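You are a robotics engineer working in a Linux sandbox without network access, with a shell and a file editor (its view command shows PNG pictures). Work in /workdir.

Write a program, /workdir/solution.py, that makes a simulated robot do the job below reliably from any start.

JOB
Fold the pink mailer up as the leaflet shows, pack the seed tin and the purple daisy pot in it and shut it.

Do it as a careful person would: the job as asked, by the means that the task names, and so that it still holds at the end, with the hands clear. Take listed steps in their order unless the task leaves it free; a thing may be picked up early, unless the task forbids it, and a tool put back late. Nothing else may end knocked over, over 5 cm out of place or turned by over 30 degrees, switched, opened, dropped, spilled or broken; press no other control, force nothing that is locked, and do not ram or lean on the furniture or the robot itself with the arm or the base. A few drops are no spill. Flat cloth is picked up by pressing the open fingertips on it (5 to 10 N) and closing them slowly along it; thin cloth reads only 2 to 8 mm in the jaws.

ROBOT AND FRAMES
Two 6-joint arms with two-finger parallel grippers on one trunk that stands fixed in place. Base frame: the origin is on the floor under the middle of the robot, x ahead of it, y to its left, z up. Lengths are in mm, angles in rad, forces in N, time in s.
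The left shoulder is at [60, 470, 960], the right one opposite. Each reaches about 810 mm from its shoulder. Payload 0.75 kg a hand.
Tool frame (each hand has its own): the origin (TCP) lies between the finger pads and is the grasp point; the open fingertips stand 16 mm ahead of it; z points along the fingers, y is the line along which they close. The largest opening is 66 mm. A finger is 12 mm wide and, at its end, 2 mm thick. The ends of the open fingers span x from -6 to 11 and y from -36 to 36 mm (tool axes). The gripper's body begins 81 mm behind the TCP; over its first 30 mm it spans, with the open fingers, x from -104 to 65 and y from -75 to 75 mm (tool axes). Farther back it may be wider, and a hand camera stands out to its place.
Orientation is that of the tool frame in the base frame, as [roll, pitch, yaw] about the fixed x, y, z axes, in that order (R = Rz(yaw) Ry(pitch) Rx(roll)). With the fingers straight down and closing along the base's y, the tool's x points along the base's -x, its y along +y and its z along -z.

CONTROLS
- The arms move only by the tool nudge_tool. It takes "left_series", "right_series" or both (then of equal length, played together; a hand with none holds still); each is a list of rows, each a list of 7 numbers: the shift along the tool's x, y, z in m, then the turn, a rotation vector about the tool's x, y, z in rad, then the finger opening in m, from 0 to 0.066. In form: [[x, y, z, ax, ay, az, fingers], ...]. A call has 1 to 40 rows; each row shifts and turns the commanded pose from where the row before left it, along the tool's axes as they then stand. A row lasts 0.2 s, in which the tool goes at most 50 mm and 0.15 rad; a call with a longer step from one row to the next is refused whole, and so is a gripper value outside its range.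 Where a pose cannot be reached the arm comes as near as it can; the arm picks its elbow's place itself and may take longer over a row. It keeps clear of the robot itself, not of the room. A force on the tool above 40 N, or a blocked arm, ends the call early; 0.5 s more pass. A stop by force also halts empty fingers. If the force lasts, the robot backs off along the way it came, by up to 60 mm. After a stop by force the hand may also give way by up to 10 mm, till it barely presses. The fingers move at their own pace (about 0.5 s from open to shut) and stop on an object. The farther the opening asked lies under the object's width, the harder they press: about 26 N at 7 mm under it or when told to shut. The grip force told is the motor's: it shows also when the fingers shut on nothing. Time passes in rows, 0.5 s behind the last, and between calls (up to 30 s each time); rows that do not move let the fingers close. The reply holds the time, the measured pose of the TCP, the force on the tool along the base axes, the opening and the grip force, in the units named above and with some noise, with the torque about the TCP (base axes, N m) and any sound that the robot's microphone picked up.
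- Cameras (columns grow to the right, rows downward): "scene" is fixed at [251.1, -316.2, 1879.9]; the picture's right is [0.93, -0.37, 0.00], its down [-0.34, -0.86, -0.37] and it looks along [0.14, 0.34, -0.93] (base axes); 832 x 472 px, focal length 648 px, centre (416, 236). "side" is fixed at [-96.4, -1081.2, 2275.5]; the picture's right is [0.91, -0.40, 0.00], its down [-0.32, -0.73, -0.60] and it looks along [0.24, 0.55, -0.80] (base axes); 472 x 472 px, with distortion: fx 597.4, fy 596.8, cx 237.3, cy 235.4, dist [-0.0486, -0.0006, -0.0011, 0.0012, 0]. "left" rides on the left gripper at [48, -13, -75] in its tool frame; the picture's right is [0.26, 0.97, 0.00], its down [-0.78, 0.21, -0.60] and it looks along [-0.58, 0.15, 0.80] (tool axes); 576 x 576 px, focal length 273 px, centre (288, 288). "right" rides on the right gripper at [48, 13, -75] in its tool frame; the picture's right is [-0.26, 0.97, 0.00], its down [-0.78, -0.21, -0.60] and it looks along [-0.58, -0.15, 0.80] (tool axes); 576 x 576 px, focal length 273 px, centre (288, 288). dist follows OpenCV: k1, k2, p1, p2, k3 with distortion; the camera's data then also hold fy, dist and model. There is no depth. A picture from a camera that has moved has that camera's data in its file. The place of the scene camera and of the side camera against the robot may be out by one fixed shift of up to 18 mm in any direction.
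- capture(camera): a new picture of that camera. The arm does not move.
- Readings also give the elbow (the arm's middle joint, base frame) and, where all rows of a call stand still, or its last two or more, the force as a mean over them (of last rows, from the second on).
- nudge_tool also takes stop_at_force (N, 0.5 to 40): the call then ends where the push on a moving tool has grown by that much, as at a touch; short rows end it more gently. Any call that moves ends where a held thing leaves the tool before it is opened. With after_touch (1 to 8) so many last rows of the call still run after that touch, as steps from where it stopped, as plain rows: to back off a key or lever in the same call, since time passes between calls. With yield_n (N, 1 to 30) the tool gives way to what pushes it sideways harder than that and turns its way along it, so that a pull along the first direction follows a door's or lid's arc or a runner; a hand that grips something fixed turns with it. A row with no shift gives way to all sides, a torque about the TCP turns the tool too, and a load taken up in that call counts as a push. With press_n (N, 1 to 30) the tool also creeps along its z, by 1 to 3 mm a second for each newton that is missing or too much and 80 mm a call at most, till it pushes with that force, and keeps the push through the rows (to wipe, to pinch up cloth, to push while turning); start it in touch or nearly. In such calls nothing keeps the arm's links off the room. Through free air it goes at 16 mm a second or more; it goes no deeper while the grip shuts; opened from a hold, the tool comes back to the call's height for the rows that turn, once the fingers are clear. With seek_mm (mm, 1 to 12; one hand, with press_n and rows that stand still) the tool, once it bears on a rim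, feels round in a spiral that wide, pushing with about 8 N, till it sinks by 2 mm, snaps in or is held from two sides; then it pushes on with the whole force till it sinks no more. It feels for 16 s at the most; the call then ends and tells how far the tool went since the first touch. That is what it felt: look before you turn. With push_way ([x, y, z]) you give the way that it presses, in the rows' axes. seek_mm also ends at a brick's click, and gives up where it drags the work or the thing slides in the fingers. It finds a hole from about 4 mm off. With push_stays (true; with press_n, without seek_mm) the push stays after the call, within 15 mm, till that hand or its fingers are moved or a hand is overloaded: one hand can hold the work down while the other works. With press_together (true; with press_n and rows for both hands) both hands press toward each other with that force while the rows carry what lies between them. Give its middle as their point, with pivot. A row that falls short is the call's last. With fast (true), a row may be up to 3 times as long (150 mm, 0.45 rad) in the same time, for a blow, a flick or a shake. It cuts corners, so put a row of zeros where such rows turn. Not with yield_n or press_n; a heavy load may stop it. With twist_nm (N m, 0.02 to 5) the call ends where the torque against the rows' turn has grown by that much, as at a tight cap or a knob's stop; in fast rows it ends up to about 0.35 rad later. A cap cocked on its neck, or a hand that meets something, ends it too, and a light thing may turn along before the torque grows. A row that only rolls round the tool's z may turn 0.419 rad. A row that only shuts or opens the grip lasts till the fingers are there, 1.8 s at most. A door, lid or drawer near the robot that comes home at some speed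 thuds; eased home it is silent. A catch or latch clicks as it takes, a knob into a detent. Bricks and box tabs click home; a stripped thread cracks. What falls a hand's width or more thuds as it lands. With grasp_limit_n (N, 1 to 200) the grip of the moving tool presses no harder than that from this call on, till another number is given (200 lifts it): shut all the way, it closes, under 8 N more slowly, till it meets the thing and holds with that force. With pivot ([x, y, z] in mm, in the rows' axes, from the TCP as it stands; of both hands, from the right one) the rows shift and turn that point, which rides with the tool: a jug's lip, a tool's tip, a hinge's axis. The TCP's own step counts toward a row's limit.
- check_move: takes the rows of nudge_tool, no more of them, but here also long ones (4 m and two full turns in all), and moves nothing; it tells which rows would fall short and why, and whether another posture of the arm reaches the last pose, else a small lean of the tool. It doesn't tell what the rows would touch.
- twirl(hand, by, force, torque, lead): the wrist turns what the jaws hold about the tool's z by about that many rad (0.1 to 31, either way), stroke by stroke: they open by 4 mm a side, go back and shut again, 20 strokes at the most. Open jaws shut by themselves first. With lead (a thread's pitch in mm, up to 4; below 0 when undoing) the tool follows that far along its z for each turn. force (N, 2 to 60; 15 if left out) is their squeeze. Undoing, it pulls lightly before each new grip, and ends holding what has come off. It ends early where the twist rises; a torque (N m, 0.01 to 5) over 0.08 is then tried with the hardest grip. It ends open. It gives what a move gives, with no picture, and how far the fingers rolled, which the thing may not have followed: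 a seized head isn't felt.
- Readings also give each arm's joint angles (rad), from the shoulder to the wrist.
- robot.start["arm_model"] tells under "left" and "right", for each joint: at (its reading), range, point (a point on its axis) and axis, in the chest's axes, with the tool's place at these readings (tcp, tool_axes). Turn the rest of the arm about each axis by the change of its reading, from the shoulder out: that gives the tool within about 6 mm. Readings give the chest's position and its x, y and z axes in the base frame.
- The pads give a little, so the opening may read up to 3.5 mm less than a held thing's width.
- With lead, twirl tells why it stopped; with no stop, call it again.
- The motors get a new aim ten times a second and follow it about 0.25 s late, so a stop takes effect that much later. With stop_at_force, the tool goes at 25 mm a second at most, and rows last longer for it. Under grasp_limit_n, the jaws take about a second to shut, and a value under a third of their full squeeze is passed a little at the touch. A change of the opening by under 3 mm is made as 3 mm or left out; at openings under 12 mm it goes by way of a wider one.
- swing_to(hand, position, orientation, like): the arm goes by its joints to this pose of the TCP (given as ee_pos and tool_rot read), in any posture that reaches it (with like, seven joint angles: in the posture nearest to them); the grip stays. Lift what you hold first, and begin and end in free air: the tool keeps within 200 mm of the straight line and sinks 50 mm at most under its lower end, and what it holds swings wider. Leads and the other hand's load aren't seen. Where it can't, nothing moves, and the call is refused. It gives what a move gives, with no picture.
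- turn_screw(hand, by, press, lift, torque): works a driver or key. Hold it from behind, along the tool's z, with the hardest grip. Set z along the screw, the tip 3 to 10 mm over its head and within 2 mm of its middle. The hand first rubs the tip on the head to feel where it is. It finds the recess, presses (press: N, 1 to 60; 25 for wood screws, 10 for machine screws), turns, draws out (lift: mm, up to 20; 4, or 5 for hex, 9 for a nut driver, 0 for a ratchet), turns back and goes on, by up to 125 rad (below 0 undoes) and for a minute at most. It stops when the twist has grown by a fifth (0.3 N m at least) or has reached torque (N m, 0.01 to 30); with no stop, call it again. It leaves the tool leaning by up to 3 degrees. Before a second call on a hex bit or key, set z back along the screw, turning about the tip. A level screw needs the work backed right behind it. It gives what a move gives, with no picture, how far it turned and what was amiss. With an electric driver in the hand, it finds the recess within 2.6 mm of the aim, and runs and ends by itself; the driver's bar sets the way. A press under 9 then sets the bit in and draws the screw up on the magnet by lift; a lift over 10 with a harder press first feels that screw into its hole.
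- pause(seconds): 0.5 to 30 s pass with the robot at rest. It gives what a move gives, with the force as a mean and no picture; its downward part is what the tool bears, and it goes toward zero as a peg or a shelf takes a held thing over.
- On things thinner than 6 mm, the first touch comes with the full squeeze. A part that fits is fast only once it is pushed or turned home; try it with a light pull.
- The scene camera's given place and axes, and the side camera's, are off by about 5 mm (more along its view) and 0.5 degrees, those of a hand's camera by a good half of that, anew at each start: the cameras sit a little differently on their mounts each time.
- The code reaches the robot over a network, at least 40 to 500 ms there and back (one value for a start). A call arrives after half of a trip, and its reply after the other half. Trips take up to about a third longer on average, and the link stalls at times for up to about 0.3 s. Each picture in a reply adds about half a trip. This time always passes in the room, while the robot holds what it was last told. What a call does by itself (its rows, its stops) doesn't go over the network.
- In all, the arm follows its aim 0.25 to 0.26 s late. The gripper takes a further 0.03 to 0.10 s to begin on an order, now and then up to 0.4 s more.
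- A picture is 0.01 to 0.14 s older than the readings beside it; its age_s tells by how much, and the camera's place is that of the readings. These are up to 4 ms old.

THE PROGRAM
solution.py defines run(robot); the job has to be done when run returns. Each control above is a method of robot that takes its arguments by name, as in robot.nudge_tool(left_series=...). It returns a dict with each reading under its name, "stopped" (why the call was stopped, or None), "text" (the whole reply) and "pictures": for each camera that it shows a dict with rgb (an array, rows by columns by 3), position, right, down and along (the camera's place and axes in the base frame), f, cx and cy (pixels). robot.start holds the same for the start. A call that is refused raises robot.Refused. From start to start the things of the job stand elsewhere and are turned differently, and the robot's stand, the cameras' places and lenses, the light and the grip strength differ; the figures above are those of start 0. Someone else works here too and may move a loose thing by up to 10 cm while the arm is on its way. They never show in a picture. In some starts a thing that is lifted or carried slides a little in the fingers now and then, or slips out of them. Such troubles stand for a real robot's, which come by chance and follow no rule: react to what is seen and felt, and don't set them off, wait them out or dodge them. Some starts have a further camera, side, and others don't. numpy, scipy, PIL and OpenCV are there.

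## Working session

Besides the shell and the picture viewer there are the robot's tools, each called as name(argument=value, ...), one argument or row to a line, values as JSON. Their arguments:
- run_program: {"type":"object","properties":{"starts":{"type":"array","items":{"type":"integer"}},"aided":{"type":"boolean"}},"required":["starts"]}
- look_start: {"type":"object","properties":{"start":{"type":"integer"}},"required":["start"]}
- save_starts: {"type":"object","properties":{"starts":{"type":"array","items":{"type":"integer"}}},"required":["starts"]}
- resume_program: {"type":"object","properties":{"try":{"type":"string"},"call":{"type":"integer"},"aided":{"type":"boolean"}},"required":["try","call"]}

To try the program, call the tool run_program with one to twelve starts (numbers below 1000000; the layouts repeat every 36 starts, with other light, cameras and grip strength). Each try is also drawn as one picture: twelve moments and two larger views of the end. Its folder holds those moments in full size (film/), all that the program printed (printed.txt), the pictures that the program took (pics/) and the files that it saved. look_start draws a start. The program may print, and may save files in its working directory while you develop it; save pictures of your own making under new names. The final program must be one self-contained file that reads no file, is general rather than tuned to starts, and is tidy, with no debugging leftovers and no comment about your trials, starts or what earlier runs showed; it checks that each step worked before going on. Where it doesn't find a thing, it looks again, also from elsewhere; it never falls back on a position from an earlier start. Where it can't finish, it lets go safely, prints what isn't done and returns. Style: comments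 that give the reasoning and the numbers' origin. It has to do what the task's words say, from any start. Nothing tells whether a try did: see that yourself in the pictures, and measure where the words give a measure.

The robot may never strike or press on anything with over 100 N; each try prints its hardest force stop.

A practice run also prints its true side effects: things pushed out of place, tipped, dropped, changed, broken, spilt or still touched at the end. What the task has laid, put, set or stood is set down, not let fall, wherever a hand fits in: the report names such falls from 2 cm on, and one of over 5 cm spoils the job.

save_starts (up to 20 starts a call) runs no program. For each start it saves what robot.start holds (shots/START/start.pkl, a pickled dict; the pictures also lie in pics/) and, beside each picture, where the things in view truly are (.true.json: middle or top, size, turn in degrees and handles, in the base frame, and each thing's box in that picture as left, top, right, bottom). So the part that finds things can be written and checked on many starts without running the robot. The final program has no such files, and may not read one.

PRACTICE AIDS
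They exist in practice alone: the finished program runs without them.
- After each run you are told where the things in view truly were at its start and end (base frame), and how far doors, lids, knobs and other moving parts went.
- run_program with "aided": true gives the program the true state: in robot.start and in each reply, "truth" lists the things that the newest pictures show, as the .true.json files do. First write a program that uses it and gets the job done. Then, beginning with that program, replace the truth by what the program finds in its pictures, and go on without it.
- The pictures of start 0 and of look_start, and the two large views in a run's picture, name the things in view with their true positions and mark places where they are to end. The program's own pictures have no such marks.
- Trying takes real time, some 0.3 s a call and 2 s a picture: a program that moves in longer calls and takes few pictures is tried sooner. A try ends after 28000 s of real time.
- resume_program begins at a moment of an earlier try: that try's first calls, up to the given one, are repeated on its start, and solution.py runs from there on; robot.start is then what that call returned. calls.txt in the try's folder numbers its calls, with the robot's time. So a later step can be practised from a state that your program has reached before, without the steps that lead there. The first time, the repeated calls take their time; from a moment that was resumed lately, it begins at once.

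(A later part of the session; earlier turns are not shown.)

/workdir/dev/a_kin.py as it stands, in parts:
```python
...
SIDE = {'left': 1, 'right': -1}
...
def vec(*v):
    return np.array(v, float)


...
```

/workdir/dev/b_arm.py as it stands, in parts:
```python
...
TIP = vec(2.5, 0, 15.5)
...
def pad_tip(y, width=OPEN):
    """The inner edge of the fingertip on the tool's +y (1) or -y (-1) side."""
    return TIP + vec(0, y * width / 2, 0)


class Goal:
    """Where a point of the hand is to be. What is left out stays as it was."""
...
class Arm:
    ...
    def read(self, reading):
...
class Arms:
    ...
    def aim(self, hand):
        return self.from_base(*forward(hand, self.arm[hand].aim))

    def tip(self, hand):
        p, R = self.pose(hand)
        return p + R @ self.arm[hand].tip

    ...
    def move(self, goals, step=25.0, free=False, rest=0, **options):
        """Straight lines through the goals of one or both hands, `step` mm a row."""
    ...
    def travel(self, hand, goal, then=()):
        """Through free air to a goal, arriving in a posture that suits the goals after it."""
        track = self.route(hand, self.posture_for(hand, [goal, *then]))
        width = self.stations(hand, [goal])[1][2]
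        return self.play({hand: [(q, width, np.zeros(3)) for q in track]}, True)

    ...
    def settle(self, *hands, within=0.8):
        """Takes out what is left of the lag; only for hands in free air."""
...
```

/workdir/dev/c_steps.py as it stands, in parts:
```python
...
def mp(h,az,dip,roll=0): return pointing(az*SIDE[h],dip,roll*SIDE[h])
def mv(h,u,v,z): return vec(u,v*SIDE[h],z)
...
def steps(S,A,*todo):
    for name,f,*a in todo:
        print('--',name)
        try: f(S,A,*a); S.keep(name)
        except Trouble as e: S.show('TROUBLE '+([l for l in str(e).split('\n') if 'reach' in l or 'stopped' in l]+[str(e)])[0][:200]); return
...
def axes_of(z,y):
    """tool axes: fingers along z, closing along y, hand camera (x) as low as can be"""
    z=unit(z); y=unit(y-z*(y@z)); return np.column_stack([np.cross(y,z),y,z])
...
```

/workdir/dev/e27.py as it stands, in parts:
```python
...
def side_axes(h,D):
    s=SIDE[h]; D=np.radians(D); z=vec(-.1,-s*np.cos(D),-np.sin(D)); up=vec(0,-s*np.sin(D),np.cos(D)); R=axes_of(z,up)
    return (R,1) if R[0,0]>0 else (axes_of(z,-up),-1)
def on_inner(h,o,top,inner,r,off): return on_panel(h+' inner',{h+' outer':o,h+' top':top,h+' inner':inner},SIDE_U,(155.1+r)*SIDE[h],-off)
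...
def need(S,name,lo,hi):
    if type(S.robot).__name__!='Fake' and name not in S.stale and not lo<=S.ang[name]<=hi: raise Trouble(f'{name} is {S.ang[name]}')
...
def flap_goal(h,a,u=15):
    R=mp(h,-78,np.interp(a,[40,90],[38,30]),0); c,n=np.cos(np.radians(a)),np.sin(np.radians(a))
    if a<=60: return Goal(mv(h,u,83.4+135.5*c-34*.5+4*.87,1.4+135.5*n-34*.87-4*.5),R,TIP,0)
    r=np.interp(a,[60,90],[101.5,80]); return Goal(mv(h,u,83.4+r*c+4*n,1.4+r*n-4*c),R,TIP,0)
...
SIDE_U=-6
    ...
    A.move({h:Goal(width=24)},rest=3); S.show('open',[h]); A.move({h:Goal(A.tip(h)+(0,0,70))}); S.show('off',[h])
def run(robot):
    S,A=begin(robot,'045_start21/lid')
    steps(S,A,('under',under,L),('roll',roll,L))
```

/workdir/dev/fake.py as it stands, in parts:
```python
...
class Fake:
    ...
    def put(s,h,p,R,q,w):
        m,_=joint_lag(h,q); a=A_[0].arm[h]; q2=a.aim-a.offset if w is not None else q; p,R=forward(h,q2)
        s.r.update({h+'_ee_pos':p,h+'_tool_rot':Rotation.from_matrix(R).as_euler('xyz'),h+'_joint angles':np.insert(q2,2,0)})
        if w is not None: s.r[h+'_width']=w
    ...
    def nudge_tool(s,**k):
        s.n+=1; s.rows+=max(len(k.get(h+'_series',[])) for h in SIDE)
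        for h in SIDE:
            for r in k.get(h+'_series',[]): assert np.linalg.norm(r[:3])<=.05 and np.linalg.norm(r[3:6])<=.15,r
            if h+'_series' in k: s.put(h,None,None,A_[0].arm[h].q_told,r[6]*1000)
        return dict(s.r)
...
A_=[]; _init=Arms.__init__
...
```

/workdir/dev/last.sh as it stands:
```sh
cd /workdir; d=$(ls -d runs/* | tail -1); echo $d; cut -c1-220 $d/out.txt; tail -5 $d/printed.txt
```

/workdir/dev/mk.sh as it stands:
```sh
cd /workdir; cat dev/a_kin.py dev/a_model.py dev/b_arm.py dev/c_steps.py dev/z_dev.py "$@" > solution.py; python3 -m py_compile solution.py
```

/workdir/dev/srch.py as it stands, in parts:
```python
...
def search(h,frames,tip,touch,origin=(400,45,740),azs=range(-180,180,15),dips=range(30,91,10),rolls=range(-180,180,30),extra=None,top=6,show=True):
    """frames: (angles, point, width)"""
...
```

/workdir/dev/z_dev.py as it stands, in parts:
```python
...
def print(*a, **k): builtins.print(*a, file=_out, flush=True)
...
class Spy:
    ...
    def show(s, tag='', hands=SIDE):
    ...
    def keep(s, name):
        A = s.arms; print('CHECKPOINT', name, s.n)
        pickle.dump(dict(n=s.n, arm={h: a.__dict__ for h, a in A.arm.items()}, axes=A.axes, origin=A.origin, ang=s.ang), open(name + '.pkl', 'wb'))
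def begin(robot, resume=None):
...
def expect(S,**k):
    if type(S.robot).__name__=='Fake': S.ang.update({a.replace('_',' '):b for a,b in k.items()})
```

```bash
cd /workdir; sh dev/last.sh | tail -22
```

```text
CHECKPOINT under 217
-- roll
218 82 |l [14.  98.8 87.8] e[-1.  -0.5  2.1] F[-4  3  3] box[0 0 2] -0 0 LO=81 LT=5 LI=4
219 turned |l [-4.4 90.9 87.7] e[ 1.6 -2.7  2. ] F[ 2  0 -5] box[0 0 2] -0 0 LO=86 LT=4 LI=3
220 up |l [-2.6 79.4 88.2] e[ 3.4 -1.4  1.9] F[-4  5  4] w23.0 box[0 0 1] -0 0 LO=91 LT=10 LI=7
CHECKPOINT up 220
221 (91, 20, 8, 12, 4) |l [-3.3 72.9 86.8] e[ 2.7 -3.4  2.4] F[-1  5  4] w29.2 box[0 0 1] -0 0 LT=22 LI=12 LFE=102
222 (91, 40, 8, 12, 4) |l [-3.5 65.1 84.7] e[ 2.5 -5.1  3.7] F[-1  3  5] w36.5 box[0 0 1] -0 0 LT=37
223 (91, 60, 8, 12, 4) |l [-4.3 62.  78.9] e[ 1.7 -3.8  3. ] F[-1  3  4] w39.8 box[0 0 1] -0 0 LT=51
224 (91, 80, 8, 12, 4) |l [-4.7 60.1 71.2] e[ 1.3 -3.4  1.7] F[-3  2  5] w37.1 box[0 0 1] -0 0 LO=90 LT=71 LI=11 LFE=101
225 (91, 100, 8, 13, 4) |l [-4.8 58.9 64.4] e[ 1.2 -3.7  2. ] F[-3  2  9] w30.4 box[0 0 1] -0 0 back=84 LO=91 LT=83 LI=17 LFE=102 LBE=109
226 (91, 100, 30, 22, 3) |l [-1.8 55.  55.5] e[ 4.2 -2.8  3.8] F[-4  4  8] w31.9 box[0 0 1] -0 0 LT=65 LI=58 LFE=111 LBE=104
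227 (90, 95, 50, 28, 2) |l [-1.7 60.6 43.8] e[4.3 1.5 0.2] F[-1  1  5] w24.1 box[1 0 1] -0 0 LO=90 LT=88 LI=63 LFE=95 LBE=92
228 (90, 93, 70, 34, 2) |l [-1.8 64.7 36. ] e[ 4.2 -0.4  2.3] F[-5  6  6] w19.6 box[1 0 1] -0 0 LT=92 LI=70 LFE=93 LBE=90
229 (90, 90, 80, 38, 1) |l [-1.7 66.3 34.6] e[ 4.3 -2.1  5.6] F[-6  8  8] w18.9 box[1 0 1] -0 0
230 (90, 90, 88, 40, 0) |l [-1.7 69.2 34.1] e[ 4.3 -4.5  7.8] F[-7  7  9] w18.4 box[1 0 1] -0 0 back=85 LT=94 LI=68
CHECKPOINT down 230
231 shut |l [-1.7 75.  33.6] e[ 4.3 -4.3  7.7] F[-4  8  9] w18.2 box[1 0 1] -0 0 LFE=92 LBE=89
CHECKPOINT shut 231
232 open |l [-4.8 73.3 29.2] e[ 1.2 -5.9  3.3] F[-3  4  3] w24.1 box[1 0 1] -0 0 LO=89 LT=93 LI=65 LFE=90 LBE=90
233 off |l [ -5.6  70.2 100.8] e[-0.8 -3.1  1.6] F[ 0  0 -4] w24.1 box[1 0 1] -0 0 back=83 LO=52 LT=55 LI=38 LBE=89 RO=0
CHECKPOINT roll 233
```

```bash
cd /workdir; python3 - <<'E'
s=open('dev/e27.py').read()
s=s[:s.index('def run(robot):')]
s+='''
def seat(S,A,h):
    S.watch=[h+' outer',h+' top',h+' inner','back']; R,y=side_axes(h,88)
    def G(z,w,F=0,v=84.8): return Goal(mv(h,SIDE_U,v,z),R,pad_tip(-y,w),w,(0,0,-F))
    A.move({h:G(34,26)},rest=1); S.show('open',[h])
    for z,w in((36,22),(39,18),(42,14),(45,10.5)): A.move({h:G(z,w)},step=3,rest=1); S.show(f'z{z} w{w}',[h])
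    S.keep('in')
    for z in(40,34,28,20,12): A.move({h:G(z,10.5)},step=3); S.show(f'z{z}',[h])
    S.keep('deep')
    A.move({h:G(12,7)},rest=2); S.show('w7',[h]); A.move({h:G(6,7)},step=3); S.show('z6',[h])
    A.move({h:G(6,0)},rest=2); S.show('w0',[h]); A.move({h:G(12,24)},rest=2); S.show('open',[h]); A.move({h:Goal(A.tip(h)+(0,0,75))}); S.show('off',[h])
def run(robot):
    S,A=begin(robot,'048_start21/down')
    steps(S,A,('seat',seat,L))
'''
open('dev/e28.py','w').write(s)
E
sh dev/mk.sh dev/e28.py; python3 dev/fake.py 21; tail -2 tmp/out.txt
```

```text
dry ok 0 0.0
-- seat
230 TROUBLE the left arm cannot reach [-6.9 72.4 50.1] [ 0.8  0.7  1.5 -3.  -1.   0.8] |l [-1.8 87.7 32.5] e[ 4.2 -4.5  7.5] F[-7  7  9] w18.4 |r [-52.1 -26.5  31.5] e[ 1.3  0.3 -0.5] F[-2 -2 14] w2.0 front=90 back=85 lid=-10 LO=90 LT=94 LI=68 LFE=93 LBE=90 RO=1 RT=1 RFE=96 RBE=95 LO? LT? LI? back?
```

```bash
cd /workdir; sed -i "s/R,y=side_axes(h,88)/R,y=side_axes(h,86.5)/" dev/e28.py; sh dev/mk.sh dev/e28.py; python3 dev/fake.py 21; tail -2 tmp/out.txt
```

```text
dry ok 15 18.3
245 off |l [-6.  84.8 87. ] e[-0. -0.  0.] F[0 0 0] w24.0 LO? LT? LI? back?
CHECKPOINT seat 245
```

resume_program(
  try="048_start21",
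  call=230,
  aided=true,
)

```text
start 21: the program ran to its end; ended at 554 s after 14 calls; force stops 1, the hardest at 52 N; side effects: gift box front is still touched; gift box left side is still touched; gift box left inner is still touched; picture: runs/049_start21/film.png
truly, at the start (base frame, mm): pink mailer middle [344.0, 71.0, 741.0], turned -89.0 degrees; seed tin middle [460.0, -129.0, 749.0], turned 55.0 degrees; pink mailer inside top [348.0, 71.0, 743.0], turned -89.0 degrees; purple daisy pot middle [611.0, -109.0, 758.0], turned -142.0 degrees; pink mailer left back ear middle [427.0, 176.0, 741.0], turned to 0.0 degrees (shut 90.0, open 0.0); pink mailer left outer wall middle [342.0, 187.0, 741.0], turned to -0.0 degrees (shut 90.0, open 0.0); pink mailer left wall top middle [341.0, 223.0, 741.0], turned to 0.0 degrees (shut 90.0, open 0.0); pink mailer back wall middle [430.0, 73.0, 741.0], turned to -0.0 degrees (shut 90.0, open 0.0); pink mailer left inner wall middle [341.0, 258.0, 741.0], turned to 0.0 degrees (shut 90.0, open 0.0); pink mailer left front ear middle [257.0, 174.0, 741.0], turned to -0.0 degrees (shut 90.0, open 0.0); pink mailer left lid wing middle [514.0, 170.0, 741.0], turned to 0.0 degrees (shut 90.0, open 0.0); pink mailer front wall middle [258.0, 70.0, 741.0], turned to -0.0 degrees (shut 90.0, open 0.0); pink mailer lid middle [515.0, 74.0, 741.0], turned to -0.0 degrees (shut 90.0, open 0.0); pink mailer right back ear middle [430.0, -31.0, 741.0], turned to 0.0 degrees (shut 90.0, open 0.0); pink mailer right outer wall middle [345.0, -45.0, 741.0], turned to -0.0 degrees (shut 90.0, open 0.0); pink mailer right lid wing middle [517.0, -22.0, 741.0], turned to 0.0 degrees (shut 90.0, open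 0.0)
truly, at the end (base frame, mm): pink mailer middle [390.0, 47.0, 741.0], turned -88.0 degrees; seed tin middle [531.0, -191.0, 749.0], turned 55.0 degrees; pink mailer inside top [394.0, 47.0, 743.0], turned -88.0 degrees; purple daisy pot middle [611.0, -109.0, 758.0], turned -142.0 degrees; pink mailer left wall top middle [387.0, 127.0, 807.0], turned to 84.1 degrees (shut 90.0, open 0.0); pink mailer left inner wall middle [387.0, 116.0, 776.0], turned to 82.7 degrees (shut 90.0, open 0.0); pink mailer left outer wall middle [387.0, 130.0, 774.0], turned to 89.1 degrees (shut 90.0, open 0.0); pink mailer front wall middle [336.0, 45.0, 774.0], turned to 90.4 degrees (shut 90.0, open 0.0); pink mailer left back ear middle [421.0, 128.0, 775.0], turned to 89.6 degrees (shut 90.0, open 0.0); pink mailer right front ear middle [362.0, -32.0, 772.0], turned to 96.5 degrees (shut 90.0, open 0.0); pink mailer right back ear middle [426.0, -30.0, 775.0], turned to 95.0 degrees (shut 90.0, open 0.0); pink mailer left lid wing middle [462.0, 145.0, 856.0], turned to -0.5 degrees (shut 90.0, open 0.0); pink mailer back wall middle [447.0, 48.0, 774.0], turned to 83.8 degrees (shut 90.0, open 0.0); pink mailer right outer wall middle [393.0, -69.0, 742.0], turned to 0.5 degrees (shut 90.0, open 0.0); pink mailer lid middle [465.0, 49.0, 856.0], turned to -10.1 degrees (shut 90.0, open 0.0); pink mailer right wall top middle [395.0, -105.0, 742.0], turned to 1.0 degrees (shut 90.0, open 0.0)
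truly, parts that move: pink mailer left back ear turns from 90 (shut) to 0 (open) degrees: 0 at the start, 0 to 109.2 on the way, 89.6 at the end; pink mailer left outer wall turns from 90 (shut) to 0 (open) degrees: -0 at the start, -0 to 91 on the way, 89.1 at the end; pink mailer left wall top turns from 90 (shut) to 0 (open) degrees: 0 at the start, -0.2 to 93.5 on the way, 84.1 at the end; pink mailer back wall turns from 90 (shut) to 0 (open) degrees: -0 at the start, -0 to 84.6 on the way, 83.8 at the end; pink mailer left inner wall turns from 90 (shut) to 0 (open) degrees: 0 at the start, 0 to 83 on the way, 82.7 at the end; pink mailer left front ear turns from 90 (shut) to 0 (open) degrees: -0 at the start, -0 to 111.2 on the way, 91.2 at the end; pink mailer left lid wing turns from 90 (shut) to 0 (open) degrees: 0 at the start, -0.5 to 0 on the way, -0.5 at the end; pink mailer front wall turns from 90 (shut) to 0 (open) degrees: -0 at the start, -0 to 91.2 on the way, 90.4 at the end
```

```bash
cd /workdir; sh dev/last.sh | tail -22
```

```text
runs/049_start21
-- seat
231 open |l [-3.7 84.2 37.1] e[ 2.3 -0.6  3.1] F[-2  4 -2] w25.0 box[1 0 2] -0 1 front=91 back=84 lid=-10 LO=90 LT=88 LI=62 LFE=91 LBE=90 RO=1 RT=1 RFE=96 RBE=95
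   >> 232 stopped in row 2 (left hand): the held thing left the tool; the commanded pose is now the measured one
233 z36 w22 |l [-4.8 84.9 38. ] e[1.2 0.1 2. ] F[ 6 -4 -6] w22.0 box[1 0 2] -0 0 LO=89 LT=90 LI=65 LFE=90 LBE=89
   >> 234 stopped in row 3 (left hand): the held thing left the tool; the commanded pose is now the measured one
235 z39 w18 |l [-6.  85.6 41.7] e[-0.   0.8  2.7] F[-1  1 -5] w16.7 box[1 0 2] 1 0 LT=92 LI=71 LFE=91 LBE=90
236 z42 w14 |l [-6.  83.7 42.6] e[-0.  -1.1  0.6] F[ 6 -6 -3] w15.7 box[1 0 2] -0 1 LT=91 LI=73 LFE=90
237 z45 w10.5 |l [-7.5 83.  44.7] e[-1.5 -1.8 -0.3] F[  6  -8 -11] w14.9 box[0 1 4] 1 2 LT=89 LI=76 LFE=89
CHECKPOINT in 237
238 z40 |l [-6.8 82.7 44.1] e[-0.8 -2.1  4.1] F[-3  4  1] w14.8 box[1 1 3] 1 1 LT=88 LI=77 LFE=90
239 z34 |l [-5.8 82.9 42.1] e[ 0.2 -1.9  8.1] F[-3  4  9] w14.8 box[0 1 1] 1 0 front=90 LI=78 LFE=89
240 z28 |l [-5.3 81.4 42.1] e[ 0.7 -3.4 14.1] F[-6  8 20] w14.6 box[1 0 1] 1 0 LO=90 LT=83 LI=82 LFE=90
241 z20 |l [-3.  80.2 41.6] e[ 3.  -4.6 21.6] F[-9 10 28] w14.8 box[ 2 -1  1] -0 0 LFE=93 LBE=91
242 z12 |l [-1.4 79.3 39.3] e[ 4.6 -5.5 27.3] F[-10  13  33] w15.1 box[ 2 -2  1] -0 0 LI=83 LFE=95 LBE=92
CHECKPOINT deep 242
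243 w7 |l [-1.3 77.5 39.3] e[ 4.7 -7.3 27.3] F[-8  9 20] w14.9 box[ 3 -3  1] -0 0 LT=82
244 TROUBLE a move ended early: stopped in row 2 (left hand): the force on the tool passed its limit at 52 N (the readings are from after the stop); the commanded pose is now the measured one |l [-0.4 78.1 39.3] e[0. 0. 
```

```bash
cd /workdir; python3 - <<'E'
s=open('dev/e27.py').read()
s=s[:s.index('def run(robot):')]
s+='''
def brk(S,A,h,u=15):
    S.watch=[h+' outer',h+' top',h+' inner']
    def G(top,F=2,off=4): p=on_inner(h,91,top,8,13,off); return Goal((u,*p[1:]),mp(h,-78,np.interp(top,[20,90],[30,46]),0),TIP,0,F*(on_inner(h,91,top,8,13,0)-on_inner(h,91,top,8,13,1)))
    A.move({h:[flap_goal(h,a) for a in(60,68,76,84)]}); A.move({h:[G(10),G(25),G(45)]},step=6); S.show('45',[h]); A.move({h:[G(60),G(75)]},step=6); S.show('75',[h]); A.move({h:G(92)},step=6); S.show('92',[h]); need(S,h+' top',60,120)
    A.move({h:[G(70,0),G(50,0),Goal(mv(h,u,110,85)),Goal(mv(h,u,160,80))]}); S.show('off',[h]); expect(S,**{h+' outer':50,h+' top':48,h+' inner':3})
def jaws(h,D,lean=.08):
    s=SIDE[h]; D=np.radians(D); z=vec(lean,-s*np.cos(D),-np.sin(D)); up=vec(0,-s*np.sin(D),np.cos(D)); R=axes_of(z,up)
    return (R,1) if R[0,0]>0 else (axes_of(z,-up),-1)
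def vroll(S,A,h):
    s=SIDE[h]; o0,p0,t0=(S.ang[f'{h} {k}'] for k in('outer','top','inner')); S.watch=[h+' outer',h+' top',h+' inner']
    def G(o,top,inner,r,D,off=2.4,w=None,down=0):
        R,y=jaws(h,D); p=on_inner(h,o,top,inner,r,off); n=-y*R[:,1]
        if w is None: w=(84.8-s*p[1])/np.sin(np.radians(D)) if D<90 else (mv(h,p[0],84.8,67)-p)@n
        return Goal(p-(0,0,down),R,pad_tip(y,w),w)
    up=[G(o,p0,t0+3,22,70,5,45) for o in np.linspace(o0,91,4)]
    way=[(91,80,15,22,72,2.4,40),(91,78,35,23,82,2.4,36),(91,74,55,24,92,2,30),(90,72,75,26,100,1.4),(90,72,90,28,103,1.4),(90,72,100,29,103,1.4),(90,72,108,30,103,1.4)]
    g=G(o0,p0,t0,22,70,30,45); A.travel(h,g,up+[G(*x) for x in way]); A.settle(h)
    A.move({h:up},step=10); S.show('up',[h]); S.keep('up')
    for x in way: A.move({h:G(*x)},step=6); S.show(str(x),[h])
    S.keep('down'); A.move({h:Goal(width=0,tip=TIP)},grasp_limit_n=5,rest=5); S.show('light',[h])
    for z in(4,4,4,4): A.move({h:Goal(A.aim(h)[0]+A.aim(h)[1]@TIP-(0,0,z))},step=2); S.show('drag',[h])
    S.keep('dragged'); A.move({h:Goal(width=34)},rest=3,grasp_limit_n=200); S.show('open',[h]); A.move({h:Goal(A.tip(h)+(0,0,70))}); S.show('off',[h])
def run(robot):
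    S,A=begin(robot,'046_start21/under')
    steps(S,A,('brk',brk,L),('roll',vroll,L))
'''
open('dev/e28.py','w').write(s)
E
sh dev/mk.sh dev/e28.py; python3 dev/fake.py 21; tail -2 tmp/out.txt; cat > dev/qs.py <<'E'
import pickle,sys,numpy as np
np.set_printoptions(precision=2,suppress=True)
for t in pickle.load(open('/workdir/tmp/trace.pkl','rb')): print(t['n'],t['tag'],*[t['q'][h] for h in sys.argv[1:]])
E
python3 dev/qs.py left; python3 dev/viz.py tmp/trace.pkl | grep -o "^[0-9]*;\|[lr]\.[a-z+0-9-]*-\(back\|lid\|left wing\|r\.[a-z0-9+-]*\|table\|platform\) -*[0-9]*" | tr '\n' ' '
```

```text
dry ok 21 32.3
240 off |l [-6.  83.  94.1] e[-0.  0.  0.] F[0 0 0] w34.0 LO? LT? LI?
CHECKPOINT roll 240
221 45 [ 0.56  0.46  2.12  1.88  0.63 -2.46]
222 75 [ 0.6   0.46  2.05  1.67  0.51 -2.22]
223 92 [ 0.62  0.46  2.02  1.53  0.46 -2.07]
224 off [ 0.32  0.38  2.27  1.72  0.75 -2.52]
226 up [ 0.74  0.38  1.89  0.34  0.59 -2.61]
227 (91, 80, 15, 22, 72, 2.4, 40) [ 0.77  0.45  1.84  0.29  0.58 -2.54]
228 (91, 78, 35, 23, 82, 2.4, 36) [ 0.83  0.51  1.71  0.04  0.76 -2.3 ]
229 (91, 74, 55, 24, 92, 2, 30) [ 0.88  0.59  1.57 -0.1   0.97 -2.16]
230 (90, 72, 75, 26, 100, 1.4) [ 0.91  0.67  1.46 -0.18  1.12 -2.11]
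231 (90, 72, 90, 28, 103, 1.4) [ 0.92  0.7   1.43 -0.21  1.17 -2.09]
232 (90, 72, 100, 29, 103, 1.4) [ 0.92  0.7   1.44 -0.21  1.16 -2.09]
233 (90, 72, 108, 30, 103, 1.4) [ 0.92  0.69  1.45 -0.22  1.15 -2.09]
234 light [ 0.92  0.69  1.45 -0.22  1.15 -2.09]
235 drag [ 0.92  0.7   1.45 -0.22  1.14 -2.09]
236 drag [ 0.92  0.71  1.45 -0.22  1.13 -2.09]
237 drag [ 0.92  0.72  1.45 -0.22  1.12 -2.09]
238 drag [ 0.92  0.73  1.45 -0.22  1.11 -2.08]
239 open [ 0.92  0.73  1.45 -0.22  1.11 -2.08]
240 off [ 0.92  0.6   1.41 -0.21  1.27 -2.12]
221; 222; 223; 224; 226; 227; 228; 229; 230; 231; 232; 233; 234; 235; 236; 237; 238; 239; 240; 
```

resume_program(
  try="046_start21",
  call=219,
  aided=true,
)

```text
start 21: the program ran to its end; ended at 551 s after 24 calls; force stops 0; side effects: gift box front is still touched; gift box left inner is still touched; gift box does not stay where it was left; picture: runs/050_start21/film.png
truly, at the start (base frame, mm): pink mailer middle [344.0, 71.0, 741.0], turned -89.0 degrees; seed tin middle [460.0, -129.0, 749.0], turned 55.0 degrees; pink mailer inside top [348.0, 71.0, 743.0], turned -89.0 degrees; purple daisy pot middle [611.0, -109.0, 758.0], turned -142.0 degrees; pink mailer left back ear middle [427.0, 176.0, 741.0], turned to 0.0 degrees (shut 90.0, open 0.0); pink mailer left outer wall middle [342.0, 187.0, 741.0], turned to -0.0 degrees (shut 90.0, open 0.0); pink mailer left wall top middle [341.0, 223.0, 741.0], turned to 0.0 degrees (shut 90.0, open 0.0); pink mailer back wall middle [430.0, 73.0, 741.0], turned to -0.0 degrees (shut 90.0, open 0.0); pink mailer left inner wall middle [341.0, 258.0, 741.0], turned to 0.0 degrees (shut 90.0, open 0.0); pink mailer left front ear middle [257.0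, 174.0, 741.0], turned to -0.0 degrees (shut 90.0, open 0.0); pink mailer left lid wing middle [514.0, 170.0, 741.0], turned to 0.0 degrees (shut 90.0, open 0.0); pink mailer front wall middle [258.0, 70.0, 741.0], turned to -0.0 degrees (shut 90.0, open 0.0); pink mailer lid middle [515.0, 74.0, 741.0], turned to -0.0 degrees (shut 90.0, open 0.0); pink mailer right back ear middle [430.0, -31.0, 741.0], turned to 0.0 degrees (shut 90.0, open 0.0); pink mailer right outer wall middle [345.0, -45.0, 741.0], turned to -0.0 degrees (shut 90.0, open 0.0); pink mailer right lid wing middle [517.0, -22.0, 741.0], turned to 0.0 degrees (shut 90.0, open 0.0)
truly, at the end (base frame, mm): pink mailer middle [380.0, 56.0, 745.0], turned -85.0 degrees; seed tin middle [531.0, -191.0, 749.0], turned 55.0 degrees; pink mailer inside top [384.0, 56.0, 746.0], turned -85.0 degrees; purple daisy pot middle [611.0, -109.0, 758.0], turned -142.0 degrees; pink mailer left wall top middle [373.0, 136.0, 811.0], turned to 84.9 degrees (shut 90.0, open 0.0); pink mailer left inner wall middle [375.0, 123.0, 781.0], turned to 77.2 degrees (shut 90.0, open 0.0); pink mailer left outer wall middle [373.0, 139.0, 778.0], turned to 88.8 degrees (shut 90.0, open 0.0); pink mailer front wall middle [327.0, 51.0, 777.0], turned to 90.2 degrees (shut 90.0, open 0.0); pink mailer left back ear middle [407.0, 138.0, 779.0], turned to 89.3 degrees (shut 90.0, open 0.0); pink mailer right back ear middle [421.0, -19.0, 777.0], turned to 95.0 degrees (shut 90.0, open 0.0); pink mailer right outer wall middle [391.0, -60.0, 744.0], turned to 0.5 degrees (shut 90.0, open 0.0); pink mailer left lid wing middle [448.0, 157.0, 860.0], turned to -0.5 degrees (shut 90.0, open 0.0); pink mailer back wall middle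 [438.0, 61.0, 777.0], turned to 83.8 degrees (shut 90.0, open 0.0); pink mailer lid middle [456.0, 62.0, 859.0], turned to -10.3 degrees (shut 90.0, open 0.0); pink mailer right wall top middle [394.0, -95.0, 744.0], turned to 0.9 degrees (shut 90.0, open 0.0); pink mailer right lid wing middle [465.0, -34.0, 859.0], turned to 0.0 degrees (shut 90.0, open 0.0)
truly, parts that move: pink mailer left back ear turns from 90 (shut) to 0 (open) degrees: 0 at the start, 0 to 101 on the way, 89.3 at the end; pink mailer left outer wall turns from 90 (shut) to 0 (open) degrees: -0 at the start, -0 to 91 on the way, 88.8 at the end; pink mailer left wall top turns from 90 (shut) to 0 (open) degrees: 0 at the start, 0 to 90.2 on the way, 84.9 at the end; pink mailer back wall turns from 90 (shut) to 0 (open) degrees: -0 at the start, -0 to 83.8 on the way, 83.8 at the end; pink mailer left inner wall turns from 90 (shut) to 0 (open) degrees: 0 at the start, 0 to 77.2 on the way, 77.2 at the end; pink mailer left front ear turns from 90 (shut) to 0 (open) degrees: -0 at the start, -0 to 112.5 on the way, 89.4 at the end; pink mailer left lid wing turns from 90 (shut) to 0 (open) degrees: 0 at the start, -0.5 to 0 on the way, -0.5 at the end; pink mailer front wall turns from 90 (shut) to 0 (open) degrees: -0 at the start, -0 to 91.2 on the way, 90.2 at the end
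```

```bash
cd /workdir; sh dev/last.sh | tail -28
```

```text
runs/050_start21
-- brk
221 45 |l [19.2 73.  82.7] e[4.2 3.9 0.8] F[-2  6  0] box[ 0 -1  1] -0 0 front=91 back=82 lid=-10 LO=91 LT=24 LI=10 LFE=111 LBE=101 RO=1 RT=1 RFE=96 RBE=95
222 75 |l [19.1 65.2 73.7] e[4.1 2.1 0.5] F[-4  8  7] box[ 0 -1  1] -0 0 LT=77 LI=8 LFE=112
223 92 |l [17.6 58.4 70.9] e[ 2.6 -3.5  3.7] F[-3  2  8] box[ 0 -1  1] -0 0 LT=85 LI=10 LFE=105 LBE=100
224 off |l [ 13.7 159.6  77.6] e[-1.3 -0.4 -2.4] F[ 5 -2 -4] box[ 0 -1  1] -0 0 back=83 LO=49 LT=43 LI=2 LFE=101
CHECKPOINT brk 224
-- roll
229 up |l [-5.  65.2 88.3] e[ 1.   0.8 -1.2] F[-5  4  1] w45.2 box[ 0 -1  1] -0 0 LO=87 LT=49
CHECKPOINT up 229
230 (91, 80, 15, 22, 72, 2.4, 40) |l [-5.4 52.3 68.2] e[ 0.6 -1.   0.8] F[-3  3  5] w39.2 box[ 0 -1  1] -0 0 LO=90 LT=82 LI=7
231 (91, 78, 35, 23, 82, 2.4, 36) |l [-4.9 51.3 62.7] e[ 1.1 -2.2  2.3] F[-3  5  5] w36.4 box[ 0 -1  1] -0 0 LO=91 LT=84 LI=16
232 (91, 74, 55, 24, 92, 2, 30) |l [-4.9 53.8 56.9] e[ 1.1 -2.1  2.8] F[-3  6  6] w30.4 box[ 0 -1  1] -0 0 LT=83 LI=32 LBE=98
233 (90, 72, 75, 26, 100, 1.4) |l [ 0.4 63.8 51.4] e[6.4 2.3 4.1] F[-5 11 10] w28.1 box[ 0 -1  1] -0 0 LO=88 LT=89 LI=49 LFE=95 LBE=89
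234 (90, 72, 90, 28, 103, 1.4) |l [ 2.6 66.7 52.1] e[ 8.6 -0.2 10. ] F[-4 10 14] w23.4 box[ 0 -1  1] -0 0 LI=56 LFE=93
235 (90, 72, 100, 29, 103, 1.4) |l [ 2.9 69.  52.7] e[ 8.9 -2.4 12.9] F[ 5 -3 10] w20.2 box[ 1 -1  1] -0 0 LO=89 LI=61 LFE=92
236 (90, 72, 108, 30, 103, 1.4) |l [ 3.  71.8 53.1] e[ 9.  -3.7 14.8] F[ 6 -4 10] w16.6 box[ 0 -1  2] -0 0 LI=68 LFE=91
CHECKPOINT down 236
237 light |l [ 2.9 79.5 54.6] e[ 8.9 -3.5 14.5] F[ 5 -4  8] w16.6 box[ 1 -1  2] -0 0 LI=69 LFE=90
238 drag |l [ 3.6 79.8 52.2] e[ 9.6 -3.2 16.1] F[-2  7 21] w15.7 box[ 1 -1  1] -0 0 back=84 LT=90 LI=74 LBE=90
239 drag |l [ 3.7 79.7 52.1] e[ 9.7 -3.3 20. ] F[ 0  4 24] w15.7 box[ 1 -1  1] -0 0 LFE=89 LBE=89
240 drag |l [ 4.  79.5 51. ] e[10.  -3.5 22.9] F[-3  8 28] w15.8 box[ 1 -1  1] -0 0
241 drag |l [ 6.6 78.7 41.8] e[12.6 -4.3 17.7] F[ 6 -3 20] w19.3 box[ 1 -1  1] -0 0
CHECKPOINT dragged 241
242 open |l [-6.6 80.6 24.6] e[-0.6 -2.4  0.5] F[ 2 -2  4] w34.7 box[0 0 1] -0 0 LBE=90
243 off |l [-18.9  90.9  49. ] e[-12.2  10.3 -45.7] F[  9 -16 -31] w34.9 box[-5  8  5] 3 1 front=90 LT=85 LI=77 LBE=89 RO=0
CHECKPOINT roll 243
```

```bash
cd /workdir; python3 dev/viz.py runs/050_start21/trace.pkl 233 236 243 | cut -c1-420
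```

```text
233; (90, 72, 75, 26, 100, 1.4); l.tip+1-left inner -1; l.tip-1-left outer 3; l.tip-1-left top 3; l.fing-1-left outer 3; l.fing-1-left top 3; r.tip+1-front 1; r.fing+1-front 1; r.tip-1-front -2; r.fing-1-front -2; l.rail-r.cam -7
236; (90, 72, 108, 30, 103, 1.4); l.tip+1-left inner -2; l.tip-1-left outer 0; l.tip-1-left top 0; l.fing-1-left outer 3; l.fing-1-left top 3; r.tip+1-front 1; r.fing+1-front 1; r.tip-1-front -2; r.fing-1-front -2; l.rail-r.cam -5
243; off; l.tip+1-left inner 1; r.tip+1-front 1; r.fing+1-front 1; r.tip-1-front -2; r.fing-1-front -2; l.rail-r.fing+1 13; l.rail-r.fing-1 14; l.rail-r.cam -3
```

View /workdir/tmp/a.png

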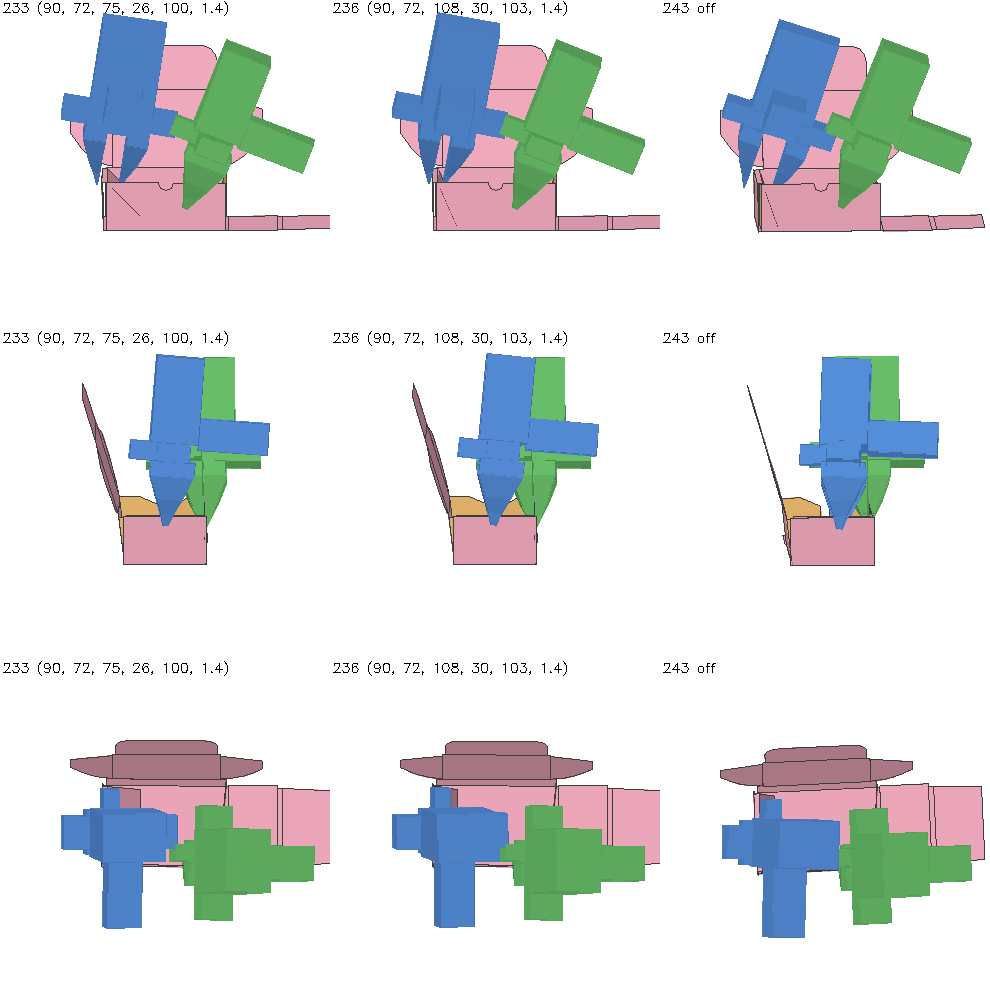

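```bash
cd /workdir; python3 - <<'E'
s=open('dev/fake.py').read()
s=s.replace("""        for h in SIDE:
            for r in k.get""","""        for h in SIDE:
            if h+'_series' not in k: s.put(h,None,None,A_[0].arm[h].q_told,A_[0].arm[h].width)
            for r in k.get""")
open('dev/fake.py','w').write(s)
E
cat > dev/chk.sh <<'E'
cd /workdir; sh dev/mk.sh $1 && python3 dev/fake.py ${2:-21} && grep TROUBLE tmp/out.txt | cut -c1-200; python3 dev/viz.py tmp/trace.pkl | python3 -c "
import sys,re
for l in sys.stdin:
    p=l.strip().split('; '); c=[x for x in p[2:] if re.search(r'-r\.|table|platform|\.(rail|body|cam|d405)-',x)]
    if c: print(p[0],p[1],c)"
E
sed -i "s/^def vroll(S,A,h):/SIDE_U=10\ndef vroll(S,A,h):/; s/begin(robot,'046_start21\/under')/begin(robot,'050_start21\/brk')/; s/steps(S,A,('brk',brk,L),('roll',vroll,L))/steps(S,A,('roll',vroll,L))/" dev/e28.py; sh dev/chk.sh dev/e28.py
```

```text
dry ok 16 25.0
229 (91, 74, 55, 24, 92, 2, 30) ['l.rail-r.cam 6']
230 (90, 72, 75, 26, 100, 1.4) ['l.rail-r.cam 6']
231 (90, 72, 90, 28, 103, 1.4) ['l.rail-r.fing+1 12', 'l.rail-r.cam 6']
232 (90, 72, 100, 29, 103, 1.4) ['l.rail-r.fing+1 13', 'l.rail-r.cam 6']
233 (90, 72, 108, 30, 103, 1.4) ['l.rail-r.cam 6']
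234 light ['l.rail-r.cam 6']
235 drag ['l.rail-r.fing+1 14', 'l.rail-r.cam 6']
236 drag ['l.rail-r.fing+1 13', 'l.rail-r.cam 6']
237 drag ['l.rail-left inner 0', 'l.rail-r.fing+1 12', 'l.rail-r.cam 8']
238 drag ['l.rail-left inner -3', 'l.rail-r.fing+1 11', 'l.rail-r.cam 12']
239 open ['l.rail-left inner -3', 'l.rail-r.fing+1 11', 'l.rail-r.cam 12']
240 off ['l.rail-r.cam 8']
```

```bash
cd /workdir; sed -i "s/^SIDE_U=10/SIDE_U=16/; s/,103,1.4)/,101,1.4)/g" dev/e28.py; sh dev/chk.sh dev/e28.py
```

```text
dry ok 16 25.2
229 (91, 74, 55, 24, 92, 2, 30) ['l.rail-r.cam 12']
230 (90, 72, 75, 26, 100, 1.4) ['l.rail-r.cam 12']
231 (90, 72, 90, 28, 101, 1.4) ['l.rail-r.fing+1 15', 'l.rail-r.cam 12']
232 (90, 72, 100, 29, 101, 1.4) ['l.rail-r.cam 12']
233 (90, 72, 108, 30, 101, 1.4) ['l.rail-r.cam 12']
234 light ['l.rail-r.cam 12']
235 drag ['l.rail-r.cam 12']
236 drag ['l.rail-left inner 2', 'l.rail-r.cam 12']
237 drag ['l.rail-left inner -2', 'l.rail-r.cam 12']
238 drag ['l.rail-left inner -5', 'l.rail-r.fing+1 14', 'l.rail-r.cam 12']
239 open ['l.rail-left inner -5', 'l.rail-r.fing+1 14', 'l.rail-r.cam 12']
240 off ['l.rail-r.cam 14']
```

resume_program(
  try="050_start21",
  call=224,
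  aided=true,
)

```text
start 21: the program ran to its end; ended at 554 s after 21 calls; force stops 0; side effects: gift box front is still touched; picture: runs/051_start21/film.png
truly, at the start (base frame, mm): pink mailer middle [344.0, 71.0, 741.0], turned -89.0 degrees; seed tin middle [460.0, -129.0, 749.0], turned 55.0 degrees; pink mailer inside top [348.0, 71.0, 743.0], turned -89.0 degrees; purple daisy pot middle [611.0, -109.0, 758.0], turned -142.0 degrees; pink mailer left back ear middle [427.0, 176.0, 741.0], turned to 0.0 degrees (shut 90.0, open 0.0); pink mailer left outer wall middle [342.0, 187.0, 741.0], turned to -0.0 degrees (shut 90.0, open 0.0); pink mailer left wall top middle [341.0, 223.0, 741.0], turned to 0.0 degrees (shut 90.0, open 0.0); pink mailer back wall middle [430.0, 73.0, 741.0], turned to -0.0 degrees (shut 90.0, open 0.0); pink mailer left inner wall middle [341.0, 258.0, 741.0], turned to 0.0 degrees (shut 90.0, open 0.0); pink mailer left front ear middle [257.0, 174.0, 741.0], turned to -0.0 degrees (shut 90.0, open 0.0); pink mailer left lid wing middle [514.0, 170.0, 741.0], turned to 0.0 degrees (shut 90.0, open 0.0); pink mailer front wall middle [258.0, 70.0, 741.0], turned to -0.0 degrees (shut 90.0, open 0.0); pink mailer lid middle [515.0, 74.0, 741.0], turned to -0.0 degrees (shut 90.0, open 0.0); pink mailer right back ear middle [430.0, -31.0, 741.0], turned to 0.0 degrees (shut 90.0, open 0.0); pink mailer right outer wall middle [345.0, -45.0, 741.0], turned to -0.0 degrees (shut 90.0, open 0.0); pink mailer right lid wing middle [517.0, -22.0, 741.0], turned to 0.0 degrees (shut 90.0, open 0.0)
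truly, at the end (base frame, mm): pink mailer middle [386.0, 49.0, 741.0], turned -87.0 degrees; seed tin middle [531.0, -191.0, 749.0], turned 55.0 degrees; pink mailer inside top [390.0, 49.0, 743.0], turned -87.0 degrees; purple daisy pot middle [611.0, -109.0, 758.0], turned -142.0 degrees; pink mailer front wall middle [333.0, 46.0, 774.0], turned to 90.0 degrees (shut 90.0, open 0.0); pink mailer left inner wall middle [382.0, 144.0, 816.0], turned to 45.7 degrees (shut 90.0, open 0.0); pink mailer left lid wing middle [460.0, 149.0, 856.0], turned to -0.5 degrees (shut 90.0, open 0.0); pink mailer left wall top middle [380.0, 172.0, 796.0], turned to 51.4 degrees (shut 90.0, open 0.0); pink mailer lid middle [465.0, 53.0, 856.0], turned to -10.1 degrees (shut 90.0, open 0.0); pink mailer left back ear middle [417.0, 131.0, 775.0], turned to 89.0 degrees (shut 90.0, open 0.0); pink mailer right back ear middle [425.0, -27.0, 775.0], turned to 95.0 degrees (shut 90.0, open 0.0); pink mailer right outer wall middle [392.0, -67.0, 742.0], turned to 0.5 degrees (shut 90.0, open 0.0); pink mailer left outer wall middle [381.0, 153.0, 767.0], turned to 51.6 degrees (shut 90.0, open 0.0); pink mailer back wall middle [445.0, 52.0, 774.0], turned to 82.4 degrees (shut 90.0, open 0.0); pink mailer tuck flap middle [490.0, 54.0, 933.0], turned to 0.0 degrees (shut 90.0, open 0.0); pink mailer right wall top middle [394.0, -102.0, 742.0], turned to 0.9 degrees (shut 90.0, open 0.0)
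truly, parts that move: pink mailer left back ear turns from 90 (shut) to 0 (open) degrees: 0 at the start, 0 to 101 on the way, 89 at the end; pink mailer left outer wall turns from 90 (shut) to 0 (open) degrees: -0 at the start, -0 to 91 on the way, 51.6 at the end; pink mailer left wall top turns from 90 (shut) to 0 (open) degrees: 0 at the start, 0 to 88.3 on the way, 51.4 at the end; pink mailer back wall turns from 90 (shut) to 0 (open) degrees: -0 at the start, -0 to 83.7 on the way, 82.4 at the end; pink mailer left inner wall turns from 90 (shut) to 0 (open) degrees: 0 at the start, 0 to 78.6 on the way, 45.7 at the end; pink mailer left front ear turns from 90 (shut) to 0 (open) degrees: -0 at the start, -0 to 112.5 on the way, 90.9 at the end; pink mailer left lid wing turns from 90 (shut) to 0 (open) degrees: 0 at the start, -0.5 to 0 on the way, -0.5 at the end; pink mailer front wall turns from 90 (shut) to 0 (open) degrees: -0 at the start, -0 to 91.2 on the way, 90 at the end
```

```bash
cd /workdir; sh dev/last.sh | tail -28
```

```text
runs/051_start21
-- roll
229 up |l [18.3 65.1 88.6] e[ 2.3  0.7 -0.9] F[-5  5  1] w45.2 box[ 0 -1  1] -0 0 front=91 back=83 lid=-10 LO=88 LT=48 LI=2 LFE=101 LBE=100 RO=1 RT=1 RFE=96 RBE=95
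CHECKPOINT up 229
230 (91, 80, 15, 22, 72, 2.4, 40) |l [17.9 51.7 68.3] e[ 1.9 -1.6  0.9] F[-4  5  2] w39.2 box[ 0 -1  1] -0 0 LO=91 LT=82 LI=7
231 (91, 78, 35, 23, 82, 2.4, 36) |l [18.4 51.2 62.9] e[ 2.4 -2.3  2.6] F[-5  4  5] w36.4 box[ 0 -1  1] -0 0 LT=84 LI=14
232 (91, 74, 55, 24, 92, 2, 30) |l [18.3 53.7 57.3] e[ 2.3 -2.2  3.3] F[-4  5  5] w30.2 box[ 0 -1  1] -0 0 LT=82 LI=32 LBE=98
233 (90, 72, 75, 26, 100, 1.4) |l [18.2 58.6 50. ] e[ 2.2 -2.9  2.7] F[-3  6  6] w27.5 box[ 0 -1  1] -0 0 LT=86 LI=48 LBE=96
   >> 234 stopped in row 2 (left hand): the held thing left the tool; the commanded pose is now the measured one
235 (90, 72, 90, 28, 101, 1.4) |l [15.2 65.6 42.9] e[-0.8 -1.3  0.8] F[-5  5 -1] w21.8 box[1 0 2] -0 0 LO=90 LT=88 LI=70 LFE=94 LBE=91
   >> 236 stopped in row 1 (left hand): the held thing left the tool; the commanded pose is now the measured one
237 (90, 72, 100, 29, 101, 1.4) |l [16.1 68.4 43.8] e[ 0.1 -3.   4. ] F[ 6 -9 -6] w17.8 box[1 0 2] -0 0 front=90 back=84 LI=75 LBE=93
238 (90, 72, 108, 30, 101, 1.4) |l [16.1 70.2 44.4] e[ 0.1 -5.2  6.1] F[ 5 -7  0] w16.9 box[1 0 2] -0 0 front=91 LT=86 LI=78 LFE=95
CHECKPOINT down 238
239 light |l [16.2 77.3 46. ] e[ 0.2 -5.3  6.3] F[ 2 -4 -1] w17.1 box[2 0 2] -0 0
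240 drag |l [16.7 77.5 45.4] e[ 0.7 -5.1  9.7] F[-6  7 10] w16.9 box[1 0 1] -0 0 front=90
241 drag |l [17.7 77.3 43.4] e[ 1.7 -5.4 11.7] F[-5  3 11] w17.6 box[1 0 1] -0 0
242 drag |l [18.8 76.7 40.3] e[ 2.8 -5.9 12.6] F[-5  6 12] w18.7 box[1 0 1] -0 0 LI=79
243 drag |l [19.7 76.5 37.1] e[ 3.7 -6.1 13.4] F[-2  3 13] w19.8 box[1 0 1] -0 0 LT=85
CHECKPOINT dragged 243
244 open |l [18.8 77.3 30.6] e[ 2.8 -5.3  6.9] F[ 2 -2  3] w33.8 box[1 0 1] -0 0 LO=89 LI=73 LFE=91 LBE=89
245 off |l [ 22.   72.2 109.2] e[ 3.2 -5.1  8.6] F[ 2 -3 -4] w33.8 box[0 1 1] 1 0 back=82 LO=52 LT=51 LI=46 RO=0
CHECKPOINT roll 245
```

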